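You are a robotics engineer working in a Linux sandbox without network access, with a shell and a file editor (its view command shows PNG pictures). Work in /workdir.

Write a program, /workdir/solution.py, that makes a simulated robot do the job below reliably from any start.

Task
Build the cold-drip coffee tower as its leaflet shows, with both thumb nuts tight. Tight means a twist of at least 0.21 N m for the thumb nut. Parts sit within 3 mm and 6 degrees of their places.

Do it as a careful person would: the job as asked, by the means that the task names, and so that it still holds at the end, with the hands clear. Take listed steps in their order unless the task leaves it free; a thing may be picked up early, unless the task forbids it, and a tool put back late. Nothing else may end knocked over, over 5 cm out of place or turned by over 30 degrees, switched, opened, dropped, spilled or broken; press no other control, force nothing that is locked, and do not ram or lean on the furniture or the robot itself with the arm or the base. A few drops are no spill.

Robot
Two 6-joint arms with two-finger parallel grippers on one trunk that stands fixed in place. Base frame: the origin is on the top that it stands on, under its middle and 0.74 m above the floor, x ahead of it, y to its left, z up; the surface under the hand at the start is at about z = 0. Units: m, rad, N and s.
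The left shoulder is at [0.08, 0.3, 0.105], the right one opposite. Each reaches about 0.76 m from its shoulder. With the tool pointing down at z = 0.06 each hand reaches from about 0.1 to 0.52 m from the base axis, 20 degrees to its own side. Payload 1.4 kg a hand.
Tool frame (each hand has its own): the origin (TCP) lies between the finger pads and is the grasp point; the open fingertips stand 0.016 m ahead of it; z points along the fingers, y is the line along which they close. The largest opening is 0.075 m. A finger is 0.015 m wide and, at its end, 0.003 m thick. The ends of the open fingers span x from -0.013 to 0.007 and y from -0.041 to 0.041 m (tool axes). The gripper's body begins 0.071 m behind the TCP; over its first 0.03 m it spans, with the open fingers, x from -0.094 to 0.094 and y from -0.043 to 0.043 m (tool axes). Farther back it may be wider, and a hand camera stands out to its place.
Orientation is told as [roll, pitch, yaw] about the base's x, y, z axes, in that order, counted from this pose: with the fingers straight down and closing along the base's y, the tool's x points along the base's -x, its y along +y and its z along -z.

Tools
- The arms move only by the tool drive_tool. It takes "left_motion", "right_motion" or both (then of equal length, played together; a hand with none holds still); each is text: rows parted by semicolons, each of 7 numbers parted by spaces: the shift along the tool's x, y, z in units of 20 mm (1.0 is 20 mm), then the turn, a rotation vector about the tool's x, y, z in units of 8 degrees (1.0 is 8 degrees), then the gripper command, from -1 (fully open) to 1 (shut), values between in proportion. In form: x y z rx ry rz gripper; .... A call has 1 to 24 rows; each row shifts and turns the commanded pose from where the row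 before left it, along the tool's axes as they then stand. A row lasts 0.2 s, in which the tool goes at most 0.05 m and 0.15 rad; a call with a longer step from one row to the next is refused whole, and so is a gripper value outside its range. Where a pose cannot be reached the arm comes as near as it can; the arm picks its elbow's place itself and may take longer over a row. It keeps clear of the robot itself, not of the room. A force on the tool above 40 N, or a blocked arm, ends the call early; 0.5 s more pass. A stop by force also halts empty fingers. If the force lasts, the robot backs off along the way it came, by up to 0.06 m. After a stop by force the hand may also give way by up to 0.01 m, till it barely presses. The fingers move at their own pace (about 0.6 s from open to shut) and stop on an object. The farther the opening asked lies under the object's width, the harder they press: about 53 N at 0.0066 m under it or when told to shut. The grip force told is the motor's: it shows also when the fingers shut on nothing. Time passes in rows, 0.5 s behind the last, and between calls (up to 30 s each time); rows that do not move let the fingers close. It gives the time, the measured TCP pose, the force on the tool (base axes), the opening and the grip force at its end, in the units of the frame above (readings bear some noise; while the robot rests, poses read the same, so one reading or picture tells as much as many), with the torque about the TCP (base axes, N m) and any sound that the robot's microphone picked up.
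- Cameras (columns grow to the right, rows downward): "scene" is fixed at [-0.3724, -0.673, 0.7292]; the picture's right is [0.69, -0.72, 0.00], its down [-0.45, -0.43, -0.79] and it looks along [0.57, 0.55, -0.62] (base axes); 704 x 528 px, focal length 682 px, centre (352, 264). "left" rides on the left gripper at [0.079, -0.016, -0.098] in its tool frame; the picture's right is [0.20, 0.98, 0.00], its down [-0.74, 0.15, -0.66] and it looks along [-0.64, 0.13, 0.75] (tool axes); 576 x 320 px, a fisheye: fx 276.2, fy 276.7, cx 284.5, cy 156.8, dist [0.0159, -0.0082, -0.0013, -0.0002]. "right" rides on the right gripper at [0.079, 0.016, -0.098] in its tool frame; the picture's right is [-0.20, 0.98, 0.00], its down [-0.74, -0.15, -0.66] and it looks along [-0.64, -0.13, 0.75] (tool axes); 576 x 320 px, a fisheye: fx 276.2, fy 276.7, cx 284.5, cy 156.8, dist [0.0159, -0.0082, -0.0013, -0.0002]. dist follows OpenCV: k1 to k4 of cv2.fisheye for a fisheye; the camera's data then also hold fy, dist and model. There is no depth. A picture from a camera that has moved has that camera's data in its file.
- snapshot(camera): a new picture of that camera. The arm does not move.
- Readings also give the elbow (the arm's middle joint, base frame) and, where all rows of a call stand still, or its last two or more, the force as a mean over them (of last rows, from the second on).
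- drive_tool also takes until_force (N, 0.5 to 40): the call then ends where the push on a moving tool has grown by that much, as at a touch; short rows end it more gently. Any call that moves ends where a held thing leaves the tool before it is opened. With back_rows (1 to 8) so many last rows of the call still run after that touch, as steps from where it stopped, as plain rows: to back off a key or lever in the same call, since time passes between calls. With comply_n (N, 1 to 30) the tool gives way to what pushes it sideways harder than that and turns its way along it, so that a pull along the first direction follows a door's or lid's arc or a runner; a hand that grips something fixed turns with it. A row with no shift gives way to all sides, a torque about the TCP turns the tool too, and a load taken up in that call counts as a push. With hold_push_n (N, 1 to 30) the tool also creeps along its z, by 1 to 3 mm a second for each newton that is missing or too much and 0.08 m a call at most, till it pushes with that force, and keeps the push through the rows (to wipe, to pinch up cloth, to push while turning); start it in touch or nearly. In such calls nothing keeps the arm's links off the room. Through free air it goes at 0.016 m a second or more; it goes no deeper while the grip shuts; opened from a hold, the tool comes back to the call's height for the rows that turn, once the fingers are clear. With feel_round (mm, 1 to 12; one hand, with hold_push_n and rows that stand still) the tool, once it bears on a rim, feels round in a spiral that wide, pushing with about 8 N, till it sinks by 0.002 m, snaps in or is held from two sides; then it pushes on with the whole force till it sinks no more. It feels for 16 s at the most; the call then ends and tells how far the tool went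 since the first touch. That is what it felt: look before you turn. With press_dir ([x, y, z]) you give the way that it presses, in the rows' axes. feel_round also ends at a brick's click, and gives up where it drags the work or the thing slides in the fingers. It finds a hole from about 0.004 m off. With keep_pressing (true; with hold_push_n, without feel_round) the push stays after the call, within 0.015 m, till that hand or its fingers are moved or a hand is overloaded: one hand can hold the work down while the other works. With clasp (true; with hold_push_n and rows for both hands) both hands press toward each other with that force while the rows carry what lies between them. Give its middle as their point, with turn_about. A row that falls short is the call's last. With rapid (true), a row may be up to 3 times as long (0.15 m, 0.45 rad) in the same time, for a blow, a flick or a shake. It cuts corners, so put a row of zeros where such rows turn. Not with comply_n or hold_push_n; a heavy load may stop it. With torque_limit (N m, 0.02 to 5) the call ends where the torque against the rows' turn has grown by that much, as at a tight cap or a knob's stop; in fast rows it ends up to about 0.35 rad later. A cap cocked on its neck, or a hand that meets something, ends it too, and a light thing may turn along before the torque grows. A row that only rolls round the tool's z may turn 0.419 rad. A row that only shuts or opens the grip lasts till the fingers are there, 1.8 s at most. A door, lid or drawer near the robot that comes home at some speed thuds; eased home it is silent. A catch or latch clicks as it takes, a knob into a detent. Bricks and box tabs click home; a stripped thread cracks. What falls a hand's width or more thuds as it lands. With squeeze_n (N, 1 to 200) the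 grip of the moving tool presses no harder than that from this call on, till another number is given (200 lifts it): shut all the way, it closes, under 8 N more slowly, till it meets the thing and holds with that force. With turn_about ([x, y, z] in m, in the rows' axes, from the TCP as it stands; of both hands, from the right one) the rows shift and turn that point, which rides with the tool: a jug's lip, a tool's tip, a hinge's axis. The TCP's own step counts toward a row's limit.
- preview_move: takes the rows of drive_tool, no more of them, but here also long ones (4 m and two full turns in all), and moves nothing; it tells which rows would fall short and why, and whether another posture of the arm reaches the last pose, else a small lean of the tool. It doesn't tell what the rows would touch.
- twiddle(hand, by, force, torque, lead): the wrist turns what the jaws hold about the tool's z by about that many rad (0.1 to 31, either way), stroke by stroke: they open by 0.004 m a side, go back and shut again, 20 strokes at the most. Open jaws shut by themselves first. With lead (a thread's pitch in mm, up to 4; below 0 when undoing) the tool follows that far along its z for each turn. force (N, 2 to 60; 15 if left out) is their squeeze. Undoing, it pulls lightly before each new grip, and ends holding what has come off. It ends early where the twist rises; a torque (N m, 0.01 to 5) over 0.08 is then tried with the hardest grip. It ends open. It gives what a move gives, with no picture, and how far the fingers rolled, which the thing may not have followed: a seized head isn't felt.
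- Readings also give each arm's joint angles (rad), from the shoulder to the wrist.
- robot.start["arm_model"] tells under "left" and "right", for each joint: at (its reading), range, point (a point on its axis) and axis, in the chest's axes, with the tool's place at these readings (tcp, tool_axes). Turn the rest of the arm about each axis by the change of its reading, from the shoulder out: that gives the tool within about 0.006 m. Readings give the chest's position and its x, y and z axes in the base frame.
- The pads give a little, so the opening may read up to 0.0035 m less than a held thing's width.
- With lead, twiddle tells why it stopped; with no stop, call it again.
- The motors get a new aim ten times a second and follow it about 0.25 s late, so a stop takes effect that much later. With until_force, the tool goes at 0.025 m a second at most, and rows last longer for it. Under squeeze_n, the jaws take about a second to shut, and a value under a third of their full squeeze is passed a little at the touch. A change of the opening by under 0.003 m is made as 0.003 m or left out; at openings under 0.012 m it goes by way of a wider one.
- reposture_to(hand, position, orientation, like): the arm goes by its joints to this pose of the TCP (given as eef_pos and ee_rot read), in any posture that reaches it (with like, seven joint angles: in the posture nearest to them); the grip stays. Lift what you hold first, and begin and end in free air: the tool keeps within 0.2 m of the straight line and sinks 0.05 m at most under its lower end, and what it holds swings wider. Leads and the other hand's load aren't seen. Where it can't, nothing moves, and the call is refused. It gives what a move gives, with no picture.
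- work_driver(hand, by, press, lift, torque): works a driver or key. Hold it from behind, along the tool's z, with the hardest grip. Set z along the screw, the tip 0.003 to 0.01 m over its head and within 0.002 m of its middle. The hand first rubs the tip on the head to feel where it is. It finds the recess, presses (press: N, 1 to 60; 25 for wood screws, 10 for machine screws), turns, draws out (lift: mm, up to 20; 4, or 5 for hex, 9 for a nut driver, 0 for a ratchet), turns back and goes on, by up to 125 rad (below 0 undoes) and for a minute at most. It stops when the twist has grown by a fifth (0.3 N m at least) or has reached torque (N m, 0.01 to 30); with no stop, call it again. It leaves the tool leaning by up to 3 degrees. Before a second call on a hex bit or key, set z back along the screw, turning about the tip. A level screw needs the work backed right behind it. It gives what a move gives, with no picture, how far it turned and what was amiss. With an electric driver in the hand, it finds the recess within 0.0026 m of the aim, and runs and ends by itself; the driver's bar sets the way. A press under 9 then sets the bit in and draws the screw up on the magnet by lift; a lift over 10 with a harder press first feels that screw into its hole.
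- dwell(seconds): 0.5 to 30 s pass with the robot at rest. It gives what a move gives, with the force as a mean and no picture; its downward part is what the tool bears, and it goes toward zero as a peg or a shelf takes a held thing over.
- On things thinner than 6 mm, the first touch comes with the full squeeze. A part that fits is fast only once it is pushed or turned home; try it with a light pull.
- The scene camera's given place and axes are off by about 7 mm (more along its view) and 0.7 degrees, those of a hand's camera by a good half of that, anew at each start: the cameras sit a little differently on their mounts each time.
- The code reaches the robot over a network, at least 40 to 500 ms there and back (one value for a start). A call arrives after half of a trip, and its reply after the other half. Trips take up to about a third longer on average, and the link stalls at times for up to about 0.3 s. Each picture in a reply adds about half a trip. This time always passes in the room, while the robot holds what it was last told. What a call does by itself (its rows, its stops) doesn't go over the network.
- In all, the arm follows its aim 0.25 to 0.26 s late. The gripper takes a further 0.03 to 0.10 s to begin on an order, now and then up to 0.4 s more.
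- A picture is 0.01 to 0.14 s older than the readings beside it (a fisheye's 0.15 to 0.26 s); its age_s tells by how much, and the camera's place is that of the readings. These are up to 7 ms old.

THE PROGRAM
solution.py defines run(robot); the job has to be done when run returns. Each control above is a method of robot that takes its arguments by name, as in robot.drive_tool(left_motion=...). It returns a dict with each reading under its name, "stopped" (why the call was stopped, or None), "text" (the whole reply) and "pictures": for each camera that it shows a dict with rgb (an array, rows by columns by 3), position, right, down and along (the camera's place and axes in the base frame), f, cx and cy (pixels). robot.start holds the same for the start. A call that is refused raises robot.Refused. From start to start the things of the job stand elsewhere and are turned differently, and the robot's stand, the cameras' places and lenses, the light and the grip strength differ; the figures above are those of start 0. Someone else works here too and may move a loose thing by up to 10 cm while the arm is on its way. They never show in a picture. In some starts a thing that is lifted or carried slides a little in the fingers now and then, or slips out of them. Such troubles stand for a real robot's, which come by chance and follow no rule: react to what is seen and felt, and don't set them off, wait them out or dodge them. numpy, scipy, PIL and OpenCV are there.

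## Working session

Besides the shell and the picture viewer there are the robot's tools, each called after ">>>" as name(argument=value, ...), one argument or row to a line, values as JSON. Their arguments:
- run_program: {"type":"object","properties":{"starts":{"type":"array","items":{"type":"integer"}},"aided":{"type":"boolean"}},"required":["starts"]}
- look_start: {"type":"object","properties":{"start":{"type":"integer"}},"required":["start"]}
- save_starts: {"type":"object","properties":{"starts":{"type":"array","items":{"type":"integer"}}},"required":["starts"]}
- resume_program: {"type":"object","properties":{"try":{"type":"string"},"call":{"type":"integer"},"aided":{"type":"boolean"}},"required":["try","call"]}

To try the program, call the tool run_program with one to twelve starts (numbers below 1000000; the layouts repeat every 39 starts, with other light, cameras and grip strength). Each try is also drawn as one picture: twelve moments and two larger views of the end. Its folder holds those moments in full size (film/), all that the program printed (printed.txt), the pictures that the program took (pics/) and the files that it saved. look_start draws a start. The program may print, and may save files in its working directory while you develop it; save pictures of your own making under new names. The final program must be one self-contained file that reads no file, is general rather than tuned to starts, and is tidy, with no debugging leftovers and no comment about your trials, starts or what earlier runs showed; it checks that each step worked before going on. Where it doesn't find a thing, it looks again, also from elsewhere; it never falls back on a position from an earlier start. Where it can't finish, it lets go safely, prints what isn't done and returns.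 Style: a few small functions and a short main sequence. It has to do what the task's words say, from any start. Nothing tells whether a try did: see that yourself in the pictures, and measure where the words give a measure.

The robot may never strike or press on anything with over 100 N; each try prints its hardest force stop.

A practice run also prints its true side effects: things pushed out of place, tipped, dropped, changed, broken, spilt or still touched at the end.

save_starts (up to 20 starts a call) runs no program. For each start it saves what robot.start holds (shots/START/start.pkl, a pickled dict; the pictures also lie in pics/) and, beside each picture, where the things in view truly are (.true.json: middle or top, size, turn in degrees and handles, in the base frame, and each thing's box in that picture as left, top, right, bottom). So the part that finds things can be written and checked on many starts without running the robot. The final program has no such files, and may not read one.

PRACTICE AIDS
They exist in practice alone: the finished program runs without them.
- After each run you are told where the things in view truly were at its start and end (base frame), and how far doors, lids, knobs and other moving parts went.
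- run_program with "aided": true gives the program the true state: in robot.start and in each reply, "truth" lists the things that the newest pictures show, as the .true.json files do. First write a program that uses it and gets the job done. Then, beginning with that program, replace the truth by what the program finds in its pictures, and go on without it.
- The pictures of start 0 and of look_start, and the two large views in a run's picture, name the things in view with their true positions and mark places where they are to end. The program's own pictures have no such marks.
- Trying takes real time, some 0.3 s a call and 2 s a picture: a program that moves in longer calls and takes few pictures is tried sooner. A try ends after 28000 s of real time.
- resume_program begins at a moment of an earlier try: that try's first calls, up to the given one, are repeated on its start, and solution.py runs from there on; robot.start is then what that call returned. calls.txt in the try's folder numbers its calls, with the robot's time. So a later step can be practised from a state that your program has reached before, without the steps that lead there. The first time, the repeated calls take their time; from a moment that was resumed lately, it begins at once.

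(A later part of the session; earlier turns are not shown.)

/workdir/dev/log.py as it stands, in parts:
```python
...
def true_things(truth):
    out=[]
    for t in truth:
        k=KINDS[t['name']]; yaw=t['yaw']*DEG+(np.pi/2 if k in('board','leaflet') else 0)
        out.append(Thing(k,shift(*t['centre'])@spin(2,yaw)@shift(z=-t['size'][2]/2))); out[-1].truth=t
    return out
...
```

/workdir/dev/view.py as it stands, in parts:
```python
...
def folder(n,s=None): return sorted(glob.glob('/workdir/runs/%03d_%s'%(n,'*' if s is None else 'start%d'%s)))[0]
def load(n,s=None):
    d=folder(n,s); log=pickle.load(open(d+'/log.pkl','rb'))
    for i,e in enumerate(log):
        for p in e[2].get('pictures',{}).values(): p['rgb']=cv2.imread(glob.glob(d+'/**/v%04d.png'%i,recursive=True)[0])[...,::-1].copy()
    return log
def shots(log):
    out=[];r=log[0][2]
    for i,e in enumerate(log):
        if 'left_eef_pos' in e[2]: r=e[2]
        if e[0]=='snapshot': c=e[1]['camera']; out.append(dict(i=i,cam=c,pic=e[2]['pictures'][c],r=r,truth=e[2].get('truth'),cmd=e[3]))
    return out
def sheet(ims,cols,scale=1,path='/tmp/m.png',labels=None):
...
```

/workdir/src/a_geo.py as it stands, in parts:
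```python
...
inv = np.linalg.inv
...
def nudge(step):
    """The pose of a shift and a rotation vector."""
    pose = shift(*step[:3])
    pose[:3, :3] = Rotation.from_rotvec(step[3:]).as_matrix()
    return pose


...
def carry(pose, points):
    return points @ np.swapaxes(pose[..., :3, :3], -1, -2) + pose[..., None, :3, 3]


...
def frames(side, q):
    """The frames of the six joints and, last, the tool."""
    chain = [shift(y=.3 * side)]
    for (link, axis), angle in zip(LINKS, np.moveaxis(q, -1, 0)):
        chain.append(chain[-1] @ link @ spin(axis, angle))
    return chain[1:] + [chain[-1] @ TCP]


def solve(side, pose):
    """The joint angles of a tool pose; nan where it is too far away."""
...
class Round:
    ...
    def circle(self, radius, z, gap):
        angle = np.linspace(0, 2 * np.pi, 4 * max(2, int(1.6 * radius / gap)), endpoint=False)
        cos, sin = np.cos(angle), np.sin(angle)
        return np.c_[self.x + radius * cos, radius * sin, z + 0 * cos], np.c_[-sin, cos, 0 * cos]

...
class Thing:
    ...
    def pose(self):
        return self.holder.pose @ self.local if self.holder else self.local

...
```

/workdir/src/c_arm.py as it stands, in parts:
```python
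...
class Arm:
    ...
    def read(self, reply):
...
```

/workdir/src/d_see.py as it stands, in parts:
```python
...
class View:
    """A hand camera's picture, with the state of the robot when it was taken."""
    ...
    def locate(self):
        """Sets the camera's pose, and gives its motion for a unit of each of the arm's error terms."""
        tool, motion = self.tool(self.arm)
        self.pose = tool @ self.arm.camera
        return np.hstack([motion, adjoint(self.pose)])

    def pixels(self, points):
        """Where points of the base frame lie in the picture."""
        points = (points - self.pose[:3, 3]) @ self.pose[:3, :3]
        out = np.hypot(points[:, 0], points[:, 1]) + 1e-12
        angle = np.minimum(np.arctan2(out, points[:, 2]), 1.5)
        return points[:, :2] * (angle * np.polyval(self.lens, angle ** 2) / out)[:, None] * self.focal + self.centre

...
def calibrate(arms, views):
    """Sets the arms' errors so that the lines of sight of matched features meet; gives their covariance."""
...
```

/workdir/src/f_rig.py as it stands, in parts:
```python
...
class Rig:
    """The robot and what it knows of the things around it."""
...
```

```bash
cd /workdir; cut -c1-260 runs/009_start35/out.txt; grep -E 'settle|#|Trace' runs/009_start0/out.txt | cut -c1-200
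```

```text
[44 t=62 r=137] cal [array([-0.0077,  0.0081, -0.0016,  0.003 ,  0.0147,  0.0288,  0.0018,  0.0003,  0.0007,  0.0014,  0.0016,  0.0012,  0.    ,  0.0324, -0.005 ,  0.0059,  0.0282,  0.1715, -0.    ,  0.    , -0.    ,
        0.    ,  0.    ,  0.    ,  0.0032, -0.0031, -0.0009, -0.0021,  0.0024,  0.0013]), array([-0.0043,  0.0101, -0.0123,  0.0378,  0.0122,  0.0017,  0.0021,  0.0001,  0.0002,  0.0006,  0.0003,  0.001 ,  0.    ,  0.0329,  0.0187,  0.0049,  0.1468, -0.0258, -
        0.    ,  0.    ,  0.    ,  0.0005,  0.0045,  0.007 , -0.0032,  0.0055,  0.0049])]
[49 t=85 r=175] flask 0 10 0.132 [-0.3  2.7  0.5]
[51 t=88 r=181] flask 20 15 0.129 [-2.3  0.1 -1.6]
[54 t=94 r=193] flask 45 43 0.141 [-1.2 -1.2 -6.9]
[64 t=118 r=233] settle [ 1.5  1.2 -5. ] [-3.   1.5 -3.8] [ 0.4 -0.9  0.3] [-2.2  1.3 -1.5] [-1.6  3.1  2.9  7.8 -2.5 -8.2] [[-12.0, -35.0, -14.0, -16.0, -24.0, -19.0], [11.0, 24.0, 12.0, 11.0, 18.0, 20.0]]
[65 t=118 r=234] flask 80 72 0.151 [-2.2  1.3 -1.5]
[69 t=131 r=255] tube 0 0 0.159 [-0.4 -3.9  2.8]
[71 t=134 r=262] tube 20 18 0.14 [-2.3  1.8 -7.2]
[74 t=142 r=276] tube 45 41 0.13 [-1.2 -0.7 -0.9]
[83 t=165 r=313] settle [ 0.6 -0.1  1.4] [ 0.  -1.3 -1.5] [-0.4 -0.1 -0.8] [-0.5 -0.1 -0.3] [-1.9 -2.   2.3 -1.8  0.5 -4.9] [[-8.0, -16.0, -20.0, -10.0, -21.0, -12.0], [13.0, 5.0, 14.0, 16.0, 11.0, 17.0]]
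[84 t=165 r=314] tube 80 81 0.128 [-0.5 -0.1 -0.3]
[89 t=178 r=336] lid 0 18 0.152 [-0.3 -0.1  0.3]
[91 t=180 r=341] lid 20 34 0.088 [0.7 1.9 0.1]
[94 t=186 r=352] lid 45 46 0.103 [0.3 0.2 2.9]
[102 t=206 r=383] settle [-0.3  0.1  1.6] [0.7 1.5 1.6] [0.4 0.4 0.3] [-0.5 -1.2 -0.7] [-1.7  6.4 -6.9  9.7  1.6 -2.1] [[-8.0, -25.0, -22.0, -3.0, -13.0, -16.0], [8.0, 24.0, 0.0, 12.0, 14.0, 18.0]]
[103 t=206 r=385] lid 80 77 0.157 [-0.5 -1.2 -0.7]
[108 t=219 r=410] nut 0 24 0.148 [-0.6 -3.1 -2.5]
[110 t=223 r=418] nut 20 28 0.156 [-0.9 -0.9 -0.5]
[113 t=229 r=430] nut 45 45 0.157 [0.5 0.2 1.2]
[120 t=247 r=461] settle [-0.4 -0.2 -1.1] [1.1 2.6 0.5] [ 0.3 -0.3 -2.7] [ 0.4 -0.9  0.5] [-5.6 -1.2  0.2  3.4 -2.7 -4.5] [[-7.0, -22.0, -23.0, -6.0, -12.0, -14.0], [3.0, 10.0, 11.0, 16.0, 12.0, 9.0]]
[121 t=247 r=462] nut 80 78 0.159 [ 0.4 -0.9  0.5]
[125 t=260 r=485] base 35 31 0.141 [-0.4 -0.7 -1.9]
[129 t=271 r=508] base 70 62 0.132 [-0.3 -0.7  3.7]
[132 t=277 r=519] base 5 9 0.084 [ 0.4  0.  -1. ]
[139 t=292 r=545] settle [-0.9  0.   0.3] [-2.2 -0.7 -3.4] [ 1.2 -1.5  0.5] [-1.2  2.3 -1.2] [10.6  3.   1.4  2.2  5.8  8.3] [[-10.0, -19.0, -30.0, -10.0, -13.0, -14.0], [9.0, 13.0, 6.0, 17.0, 11.0, 14.0]]
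[140 t=292 r=547] base 45 45 0.082 [-1.2  2.3 -1.2]
[143 t=302 r=566] carafe 0 13 0.134 [-1.2  0.5  1. ]
[145 t=305 r=573] carafe 20 12 0.13 [-0.2  2.1 -1.2]
[148 t=315 r=592] carafe 45 43 0.149 [2.8 6.6 0.9]
[157 t=337 r=629] settle [ 1.1  1.4 -9.9] [-2.4  1.4 -5.2] [ 0.7 -0.4  1.9] [-0.1 -0.4 -0.1] [-1.2  1.7 -1.9  1.2 -0.1  1.6] [[-6.0, -27.0, -19.0, -13.0, -14.0, -11.0], [7.0, 18.0, 12.0, 15.0, 20.0, 16.0]]
[158 t=337 r=631] carafe 80 77 0.164 [-0.1 -0.4 -0.1]
[162 t=348 r=649] shelf 0 21 0.143 [-0.9 -2.6  2.4]
[164 t=351 r=656] shelf 20 20 0.162 [-0.9 -1.3  0.2]
[168 t=361 r=676] shelf 45 41 0.13 [ 4.9  0.6 -1.1]
[176 t=382 r=710] settle [-0.8  1.8 -1.6] [ 0.   0.8 -3.1] [ 0.7 -0.2 -0. ] [ 0.5  0.9 -0.2] [ 4.3  1.1 -0.1 -1.1  0.8  5.1] [[-11.0, -24.0, -17.0, -10.0, -13.0, -16.0], [6.0, 9.0, 15.0, 15.0, 15.0, 8.0]]
[177 t=382 r=711] shelf 80 76 0.16 [ 0.5  0.9 -0.2]
[183 t=398 r=742] strainer 0 23 0.098 [-0.3 -2.2  0.3]
[186 t=405 r=753] strainer 20 17 0.1 [-2.3 -0.9 -1. ]
[189 t=415 r=771] strainer 45 18 0.093 [2.4 4.4 0.2]
[199 t=440 r=817] settle [ 3.9 -1.1  1.7] [0.2 0.6 0.1] [ 1.7 -0.6  0.1] [-1.3  0.8 -0. ] [ 1.5 -2.6  2.9  1.5 -3.3  4.3] [[-7.0, -27.0, -14.0, -14.0, -10.0, -18.0], [7.0, 10.0, 15.0, 15.0, 21.0, 13.0]]
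[200 t=440 r=819] strainer 80 78 0.156 [-1.3  0.8 -0. ]
[204 t=451 r=838] grounds 0 25 0.08 [-0.4 -1.   1.2]
[208 t=464 r=863] grounds 20 24 0.102 [ 1.2  0.1 -0.1]
[210 t=468 r=870] grounds 45 50 0.106 [-3.6  1.3 -5.3]
[218 t=485 r=900] settle [ 1.5  1.6 -1. ] [-0.4 -0.3  1.4] [-0.7  0.3  0. ] [ 0.1 -0.6 -0.5] [-3.3  1.9  0.2 -1.1  0.1  0.9] [[-5.0, -29.0, -13.0, -12.0, -12.0, -16.0], [5.0, 7.0, 19.0, 15.0, 14.0, 12.0]]
[219 t=485 r=901] grounds 80 84 0.114 [ 0.1 -0.6 -0.5]
[63 t=118 r=233] settle [ 3.6 -4.1  1.9] [-0.1  1.4 -2.5] [-0.5  0.8 -0.9] [ 0.3  0.7 -0.9] [ 2.8  0.6  3.9 -2.9  2.6  4.3] [[-6.0, -24.0, -11.0, -15.0, -15.0, -16.0], [9.0, 16.0, 12.0, 13.0, 7.0, 18.
[84 t=168 r=319] settle [-0.7 -0.2 -1.2] [ 0.5 -0.7  0.3] [0.9 1.  0.6] [-2.1  0.3 -0.7] [-3.8 -0.3  4.3  2.   0.4 -6.8] [[-4.0, -23.0, -15.0, -16.0, -19.0, -13.0], [7.0, 16.0, 14.0, 7.0, 11.0, 15.0]]
[105 t=213 r=400] settle [ 1.1 -0.9  0.8] [-0.2  0.3 -0.2] [ 0.6  0.8 -0.5] [ 0.8 -0.9  0.4] [-1.5  2.9 -5.   1.5 -0.7  2.7] [[-5.0, -19.0, -10.0, -20.0, -11.0, -22.0], [4.0, 12.0, 18.0, 7.0, 10.0, 11
[127 t=269 r=502] settle [-3.7  2.1  0.1] [-1.1  0.5 -0.1] [-1.8 -0.3 -0.4] [0.8 0.3 2.6] [ 0.8 -4.1 -3.6 -0.1  0.2 -0.9] [[-4.0, -24.0, -5.0, -21.0, -18.0, -18.0], [9.0, 18.0, 3.0, 10.0, 13.0, 10.0]]
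[146 t=311 r=580] settle [0.8 0.4 2.3] [-0.1 -0.3 -2.4] [-0.4 -0.6  0.4] [-0.4 -0.6 -0.7] [-2.6 -1.2  3.2 -1.5 -4.6  0.1] [[-4.0, -21.0, -12.0, -17.0, -7.0, -15.0], [13.0, 16.0, 20.0, 4.0, 19.0, 17.0]
[164 t=352 r=657] settle [-1.2 -0.1  1.1] [-0.4 -0.5 -0.1] [0.4 0.2 0.7] [-0.8 -0.3  0.3] [-1.9 -5.5  6.  -2.8 -3.9  0.3] [[-1.0, -31.0, -11.0, -27.0, -10.0, -15.0], [10.0, 13.0, 32.0, 7.0, 16.0, 18.0
[176 t=380 r=708]    # drive_tool ["left hand out of reach, approached as far as the arm can: row 7 (row 7: the arm would meet the robot's body; short by 0.004 m and 0.017 rad)"]
[186 t=403 r=747] settle [-11.1  -9.7  22. ] [ -1.9 -11.1  19.6] [ -0.8 -10.6  20. ] [ -2.  -11.6  19.5] [  -6.6   71.9 -136.6  123.2   45.8   71.1] [[15.0, -7.0, -22.0, -24.0, -11.0, -17.0], [30.0, 1
[192 t=416 r=774]    # drive_tool ['left hand out of reach, approached as far as the arm can: row 1 (row 1: joint 4 at its end (1 is at the shoulder); short by 0.017 m and 0.052 rad)']
[193 t=417 r=776]    # drive_tool ['left hand out of reach, approached as far as the arm can: row 1 (row 1: joint 4 at its end (1 is at the shoulder); short by 0.029 m and 0.14 rad)']
[194 t=418 r=779]    # drive_tool ['left hand out of reach, approached as far as the arm can: row 2 (row 2: joint 4 at its end (1 is at the shoulder); short by 0.018 m and 0.122 rad)']
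[194 t=418 r=780] Traceback (most recent call last):
```

```bash
cd /workdir; python -c "
import sys; sys.path.insert(0,'dev')
from view import *
L=load(9,35); S=shots(L)[28:]
sheet([s['pic']['rgb'] for s in S[:16]],4,.85,labels=[s['i'] for s in S[:16]])
sheet([s['pic']['rgb'] for s in S[16:]],4,.85,labels=[s['i'] for s in S[16:]],path='/tmp/m2.png')
"
```

```text
Traceback (most recent call last):
  File "<string>", line 4, in <module>
    L=load(9,35); S=shots(L)[28:]
  File "/workdir/dev/view.py", line 6, in load
    for p in e[2].get('pictures',{}).values(): p['rgb']=cv2.imread(glob.glob(d+'/**/v%04d.png'%i,recursive=True)[0])[...,::-1].copy()
                                                                   ~~~~~~~~~~~~~~~~~~~~~~~~~~~~~~~~~~~~~~~~~~~~~^^^
IndexError: list index out of range
```

View /tmp/m.png

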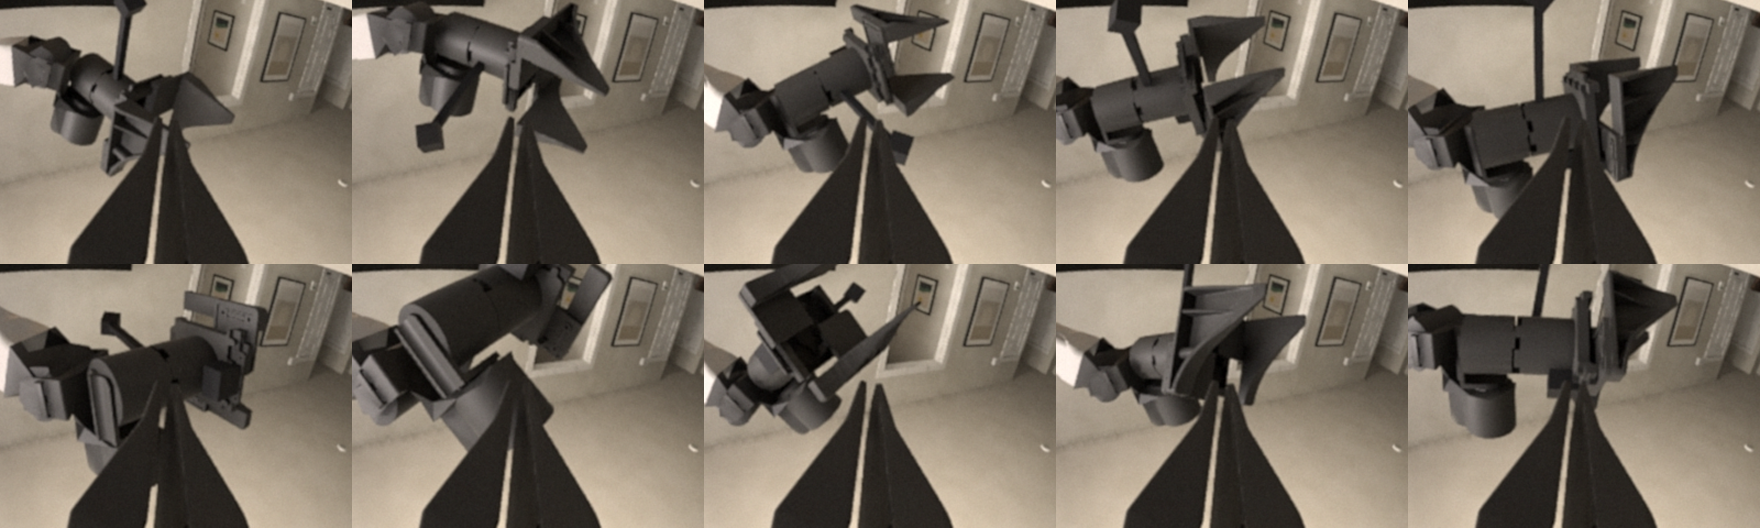

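View /tmp/m2.png

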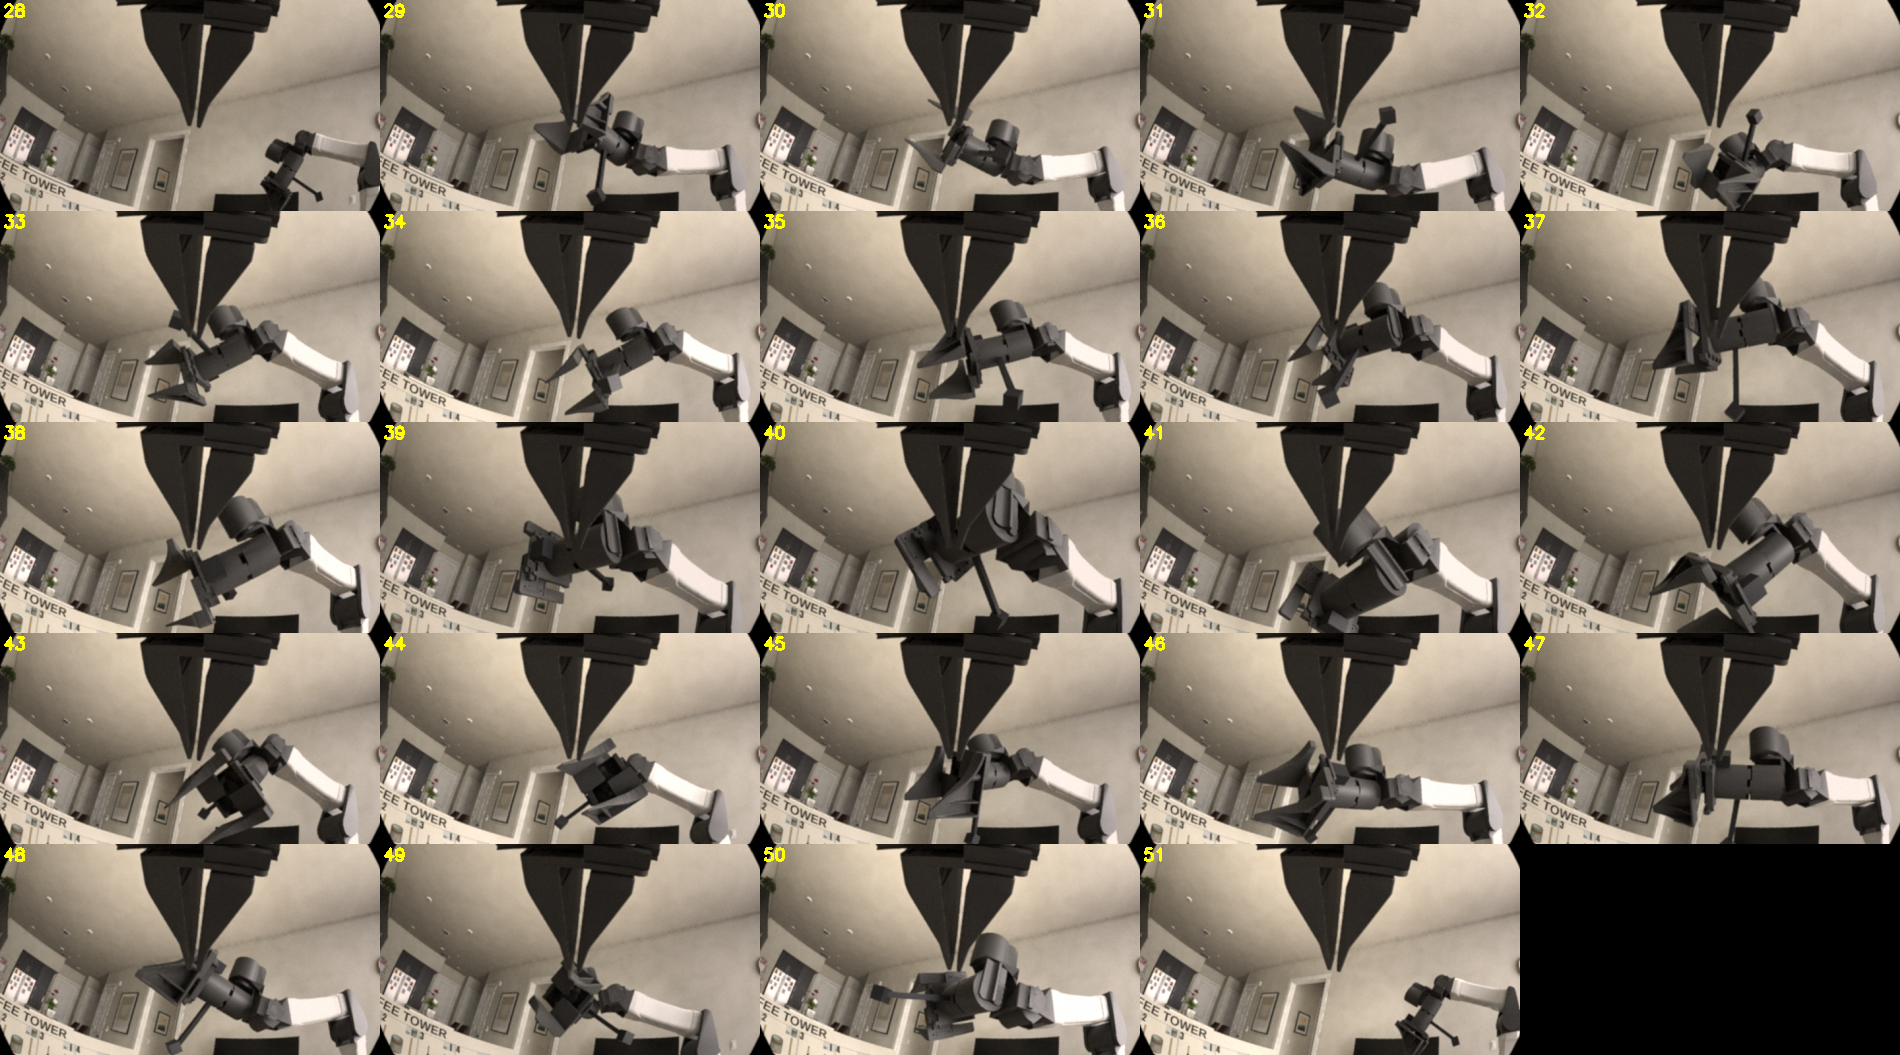

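```bash
cd /workdir; sed -i "s|for p in e\[2\].get('pictures',{}).values(): p\['rgb'\]=.*|for c,p in e[2].get('pictures',{}).items(): p['rgb']=cv2.imread(d+('/v%04d.png'%i if i else '/s_%s.png'%c))[...,::-1].copy()|" dev/view.py; rm /tmp/m.png /tmp/m2.png; python -c "
import sys; sys.path.insert(0,'dev')
from view import *
L=load(9,35); S=shots(L)[28:]
sheet([s['pic']['rgb'][::-1,::-1] for s in S[:16]],4,.85,labels=[s['i'] for s in S[:16]])
sheet([s['pic']['rgb'][::-1,::-1] for s in S[16:]],4,.85,labels=[s['i'] for s in S[16:]],path='/tmp/m2.png')
"
```

```text
(no output)
```

View /tmp/m.png

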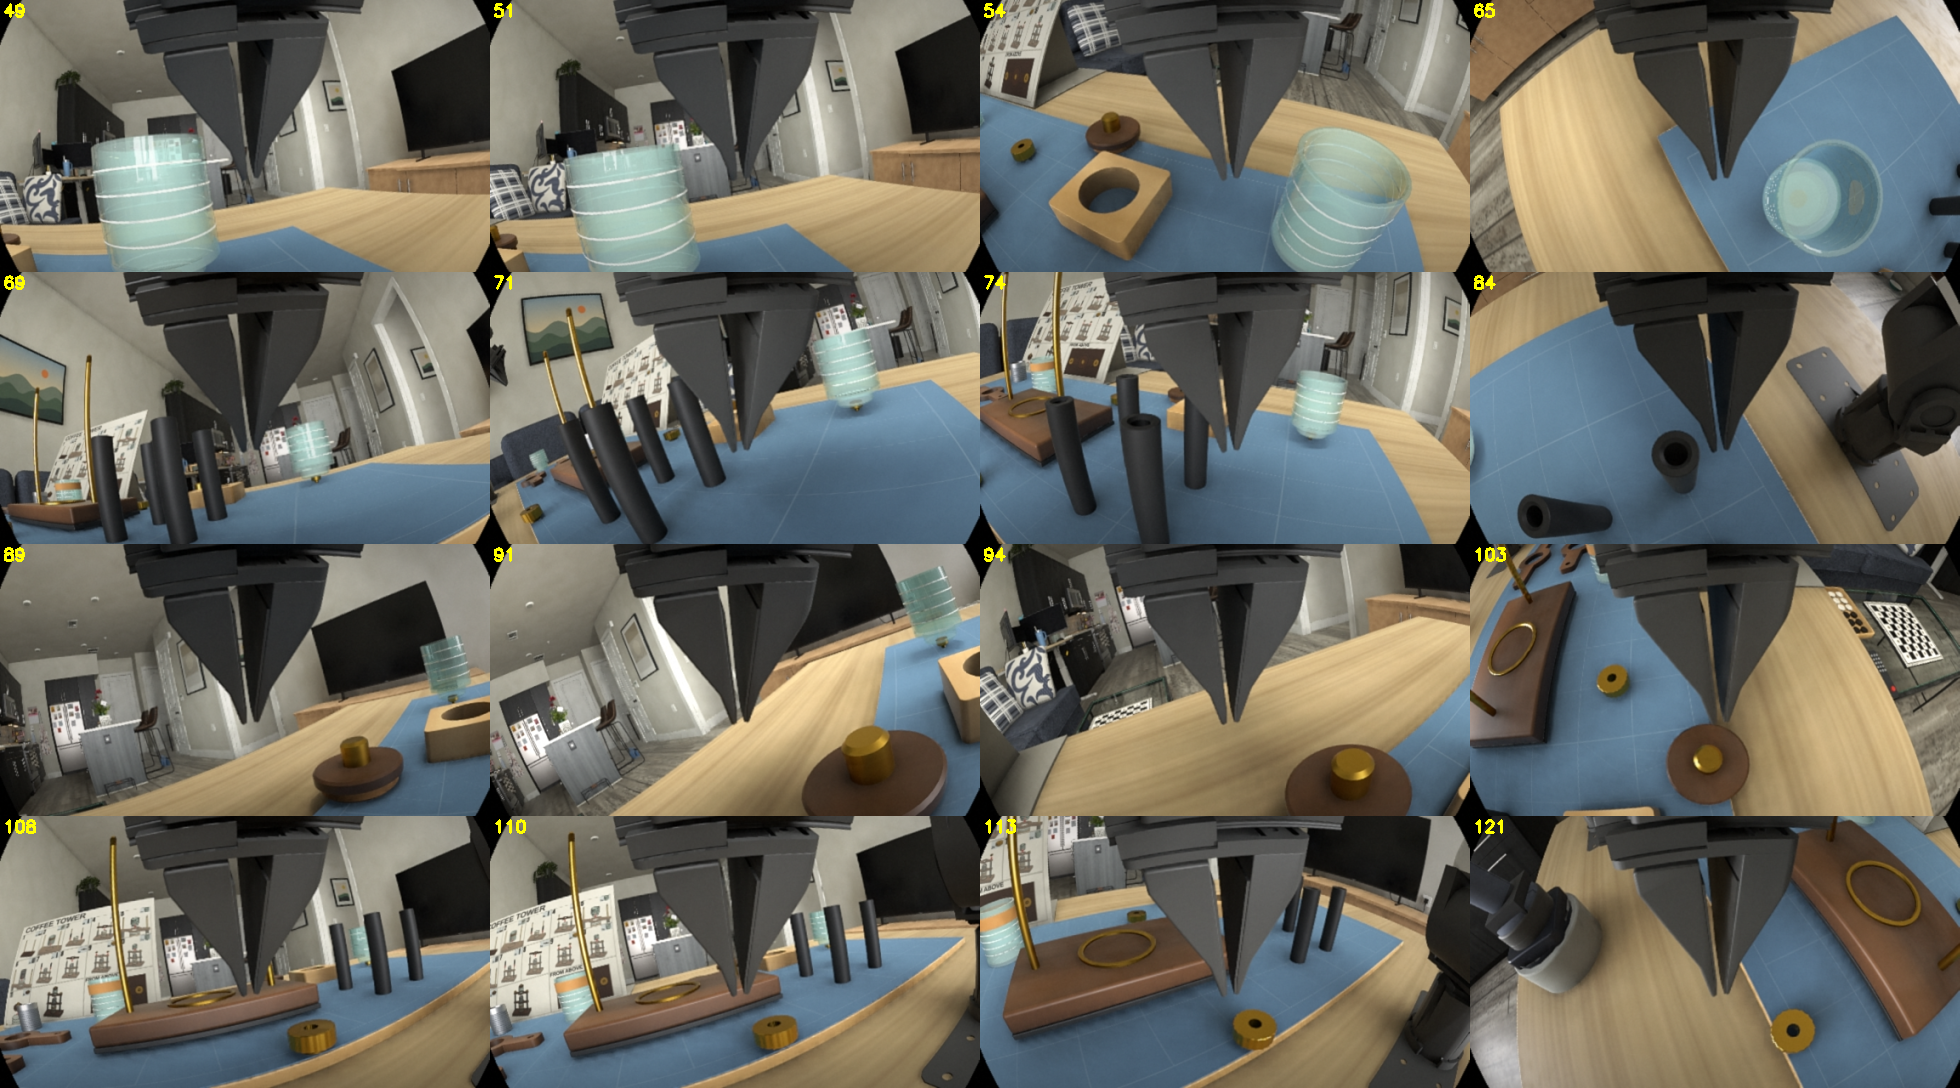

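View /tmp/m2.png

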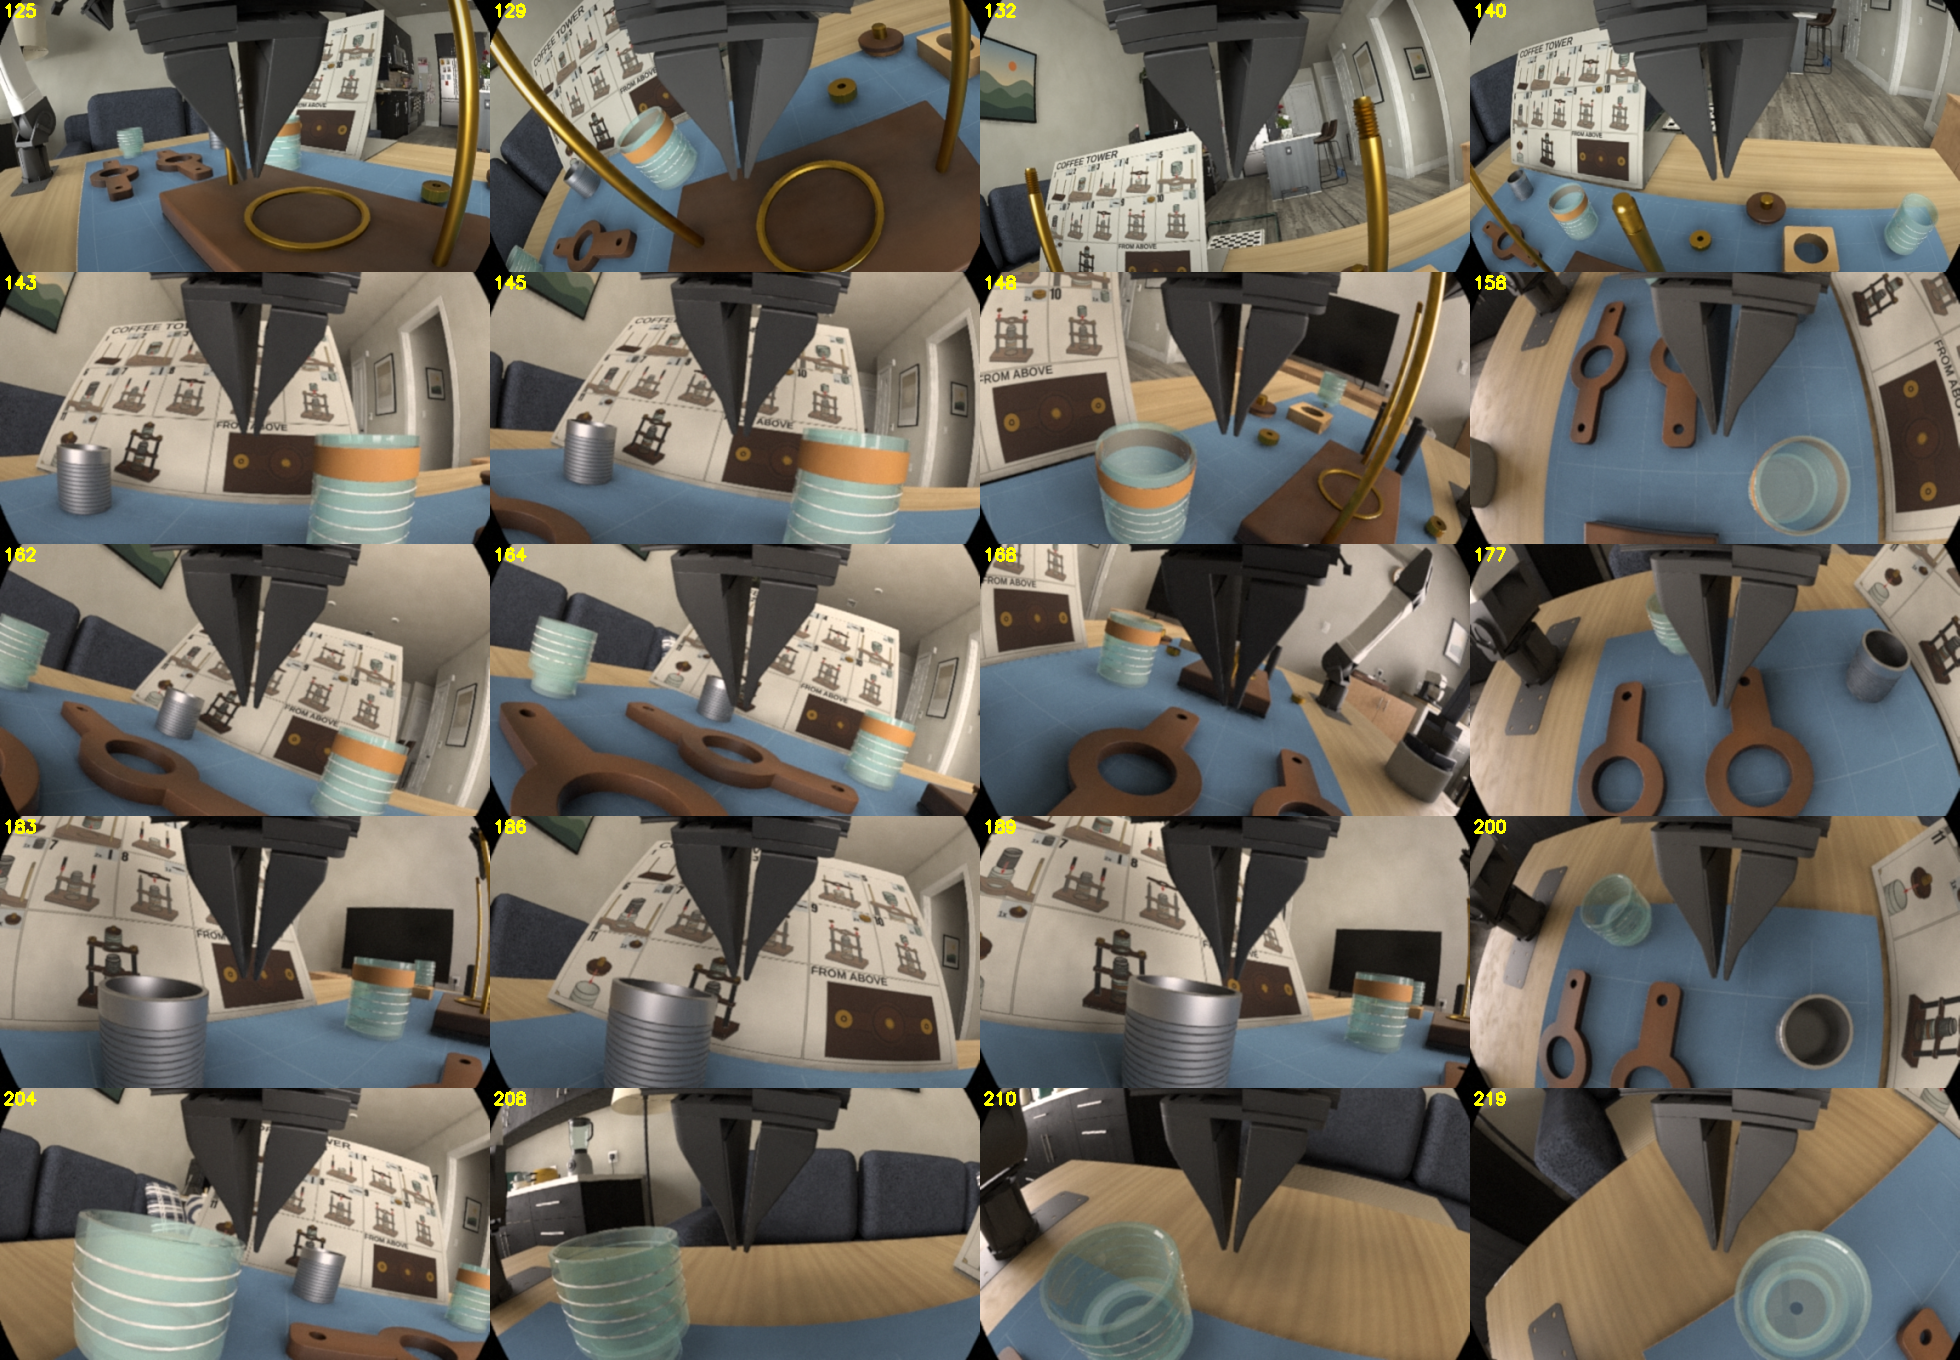

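```bash
cd /workdir; cat > dev/replay.py <<'E'
import sys,types,glob,pickle,numpy as np,cv2,time
sys.path.insert(0,'/workdir/dev')
from view import load,sheet,folder
np.set_printoptions(precision=4,suppress=True,linewidth=200)
S=types.ModuleType('S'); sys.modules['S']=S
for f in sorted(glob.glob('/workdir/src/[a-z]_*.py'))+['/workdir/dev/log.py']: exec(compile(open(f).read(),f,'exec'),S.__dict__)
S.say=print
def replay(n,s=None):
    d=folder(n,s); log=load(n,s) if n>8 else None
    if log is None:
        log=load(n,s); log[0][2]['pictures']=pickle.load(open('/workdir/shots/%s/start.pkl'%d.split('start')[-1],'rb'))['pictures']
    rig=S.Rig(types.SimpleNamespace(start=log[0][2])); T={a:S.frames(a.side,a.aim)[-1] for a in rig.arms}; views=[]
    for i,(name,k,r,_) in enumerate(log[1:],1):
        if name=='snapshot':
            if k['camera']=='scene': continue
            a=rig.arms[k['camera']=='right']; v=S.View(a,r['pictures'][a.name],rig.arms); v.i=i; v.truth=r.get('truth'); views.append(v)
        elif 'left_eef_pos' in r:
            for a in rig.arms:
                if name=='drive_tool' and a.name+'_motion' in k:
                    for row in k[a.name+'_motion'].split(';'): T[a]=T[a]@S.nudge(np.array(row.split()[:6],float)*np.repeat([.02,8*S.DEG],3))
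                    a.aim=S.solve(a.side,T[a])
                a.read(r)
    return rig,views,log
def calibrated(n,s):
    rig,views,log=replay(n,s); f='/tmp/cal_%d_%d.pkl'%(n,s)
    try: P,E,N=pickle.load(open(f,'rb'))
    except Exception:
        P=S.calibrate(rig.arms,views[:28]); E=[a.errors for a in rig.arms]; N=[v.noise for v in views]; pickle.dump((P,E,N),open(f,'wb'))
    for a,e in zip(rig.arms,E): a.errors=e.copy()
    for v,e in zip(views,N): v.noise=e.copy(); v.locate()
    return rig,views,log,P
def side(v,pose,R=36,z0=-6,z1=86,k=6,grid=True):
    "picture rectified to the limb plane of an axis"
    eye=S.carry(S.inv(pose),v.pose[None,:3,3])[0]; r,z=np.meshgrid(np.arange(-R*k,R*k)/k*1e-3,np.arange(z1*k,z0*k,-1)/k*1e-3)
    a=np.arctan2(eye[1],eye[0])+np.arccos(np.clip(r/np.hypot(*eye[:2]),-1,1))
    uv=v.pixels(S.carry(pose,np.stack([r*np.cos(a),r*np.sin(a),z],-1).reshape(-1,3))).reshape(*r.shape,2).astype('f')
    m=cv2.remap(v.rgb,uv[...,0],uv[...,1],cv2.INTER_CUBIC); m=(255*(m/255.)**.75).astype('u1')
    if grid:
        for zz in range(-(-z0//5)*5,z1,5):
            for rr in range(-R//5*5+5,R,5): cv2.circle(m,((rr+R)*k,(z1-zz)*k),1+(rr==0 or zz%10==0 and rr%10==0),(255,0,0),-1)
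            if zz%10==0: cv2.putText(m,str(zz),(0,(z1-zz)*k+4),0,.4,(255,255,0))
    return m
E
cat > /tmp/g.py <<'E'
import sys; sys.path.insert(0,'/workdir/dev')
from replay import *
rig,V,log,P=calibrated(9,35); T={t.kind:t for t in S.true_things(log[0][2]['truth'])[::-1]}; W={v.i:v for v in V}
sheet([side(W[i],T[k].pose,k=5) for k,i in [('flask',69),('flask',71),('flask',89),('flask',49),('carafe',162),('carafe',183),('grounds',164),('grounds',208),('strainer',143),('lid',89)]],5)
E
python /tmp/g.py
```

```text
(no output)
```

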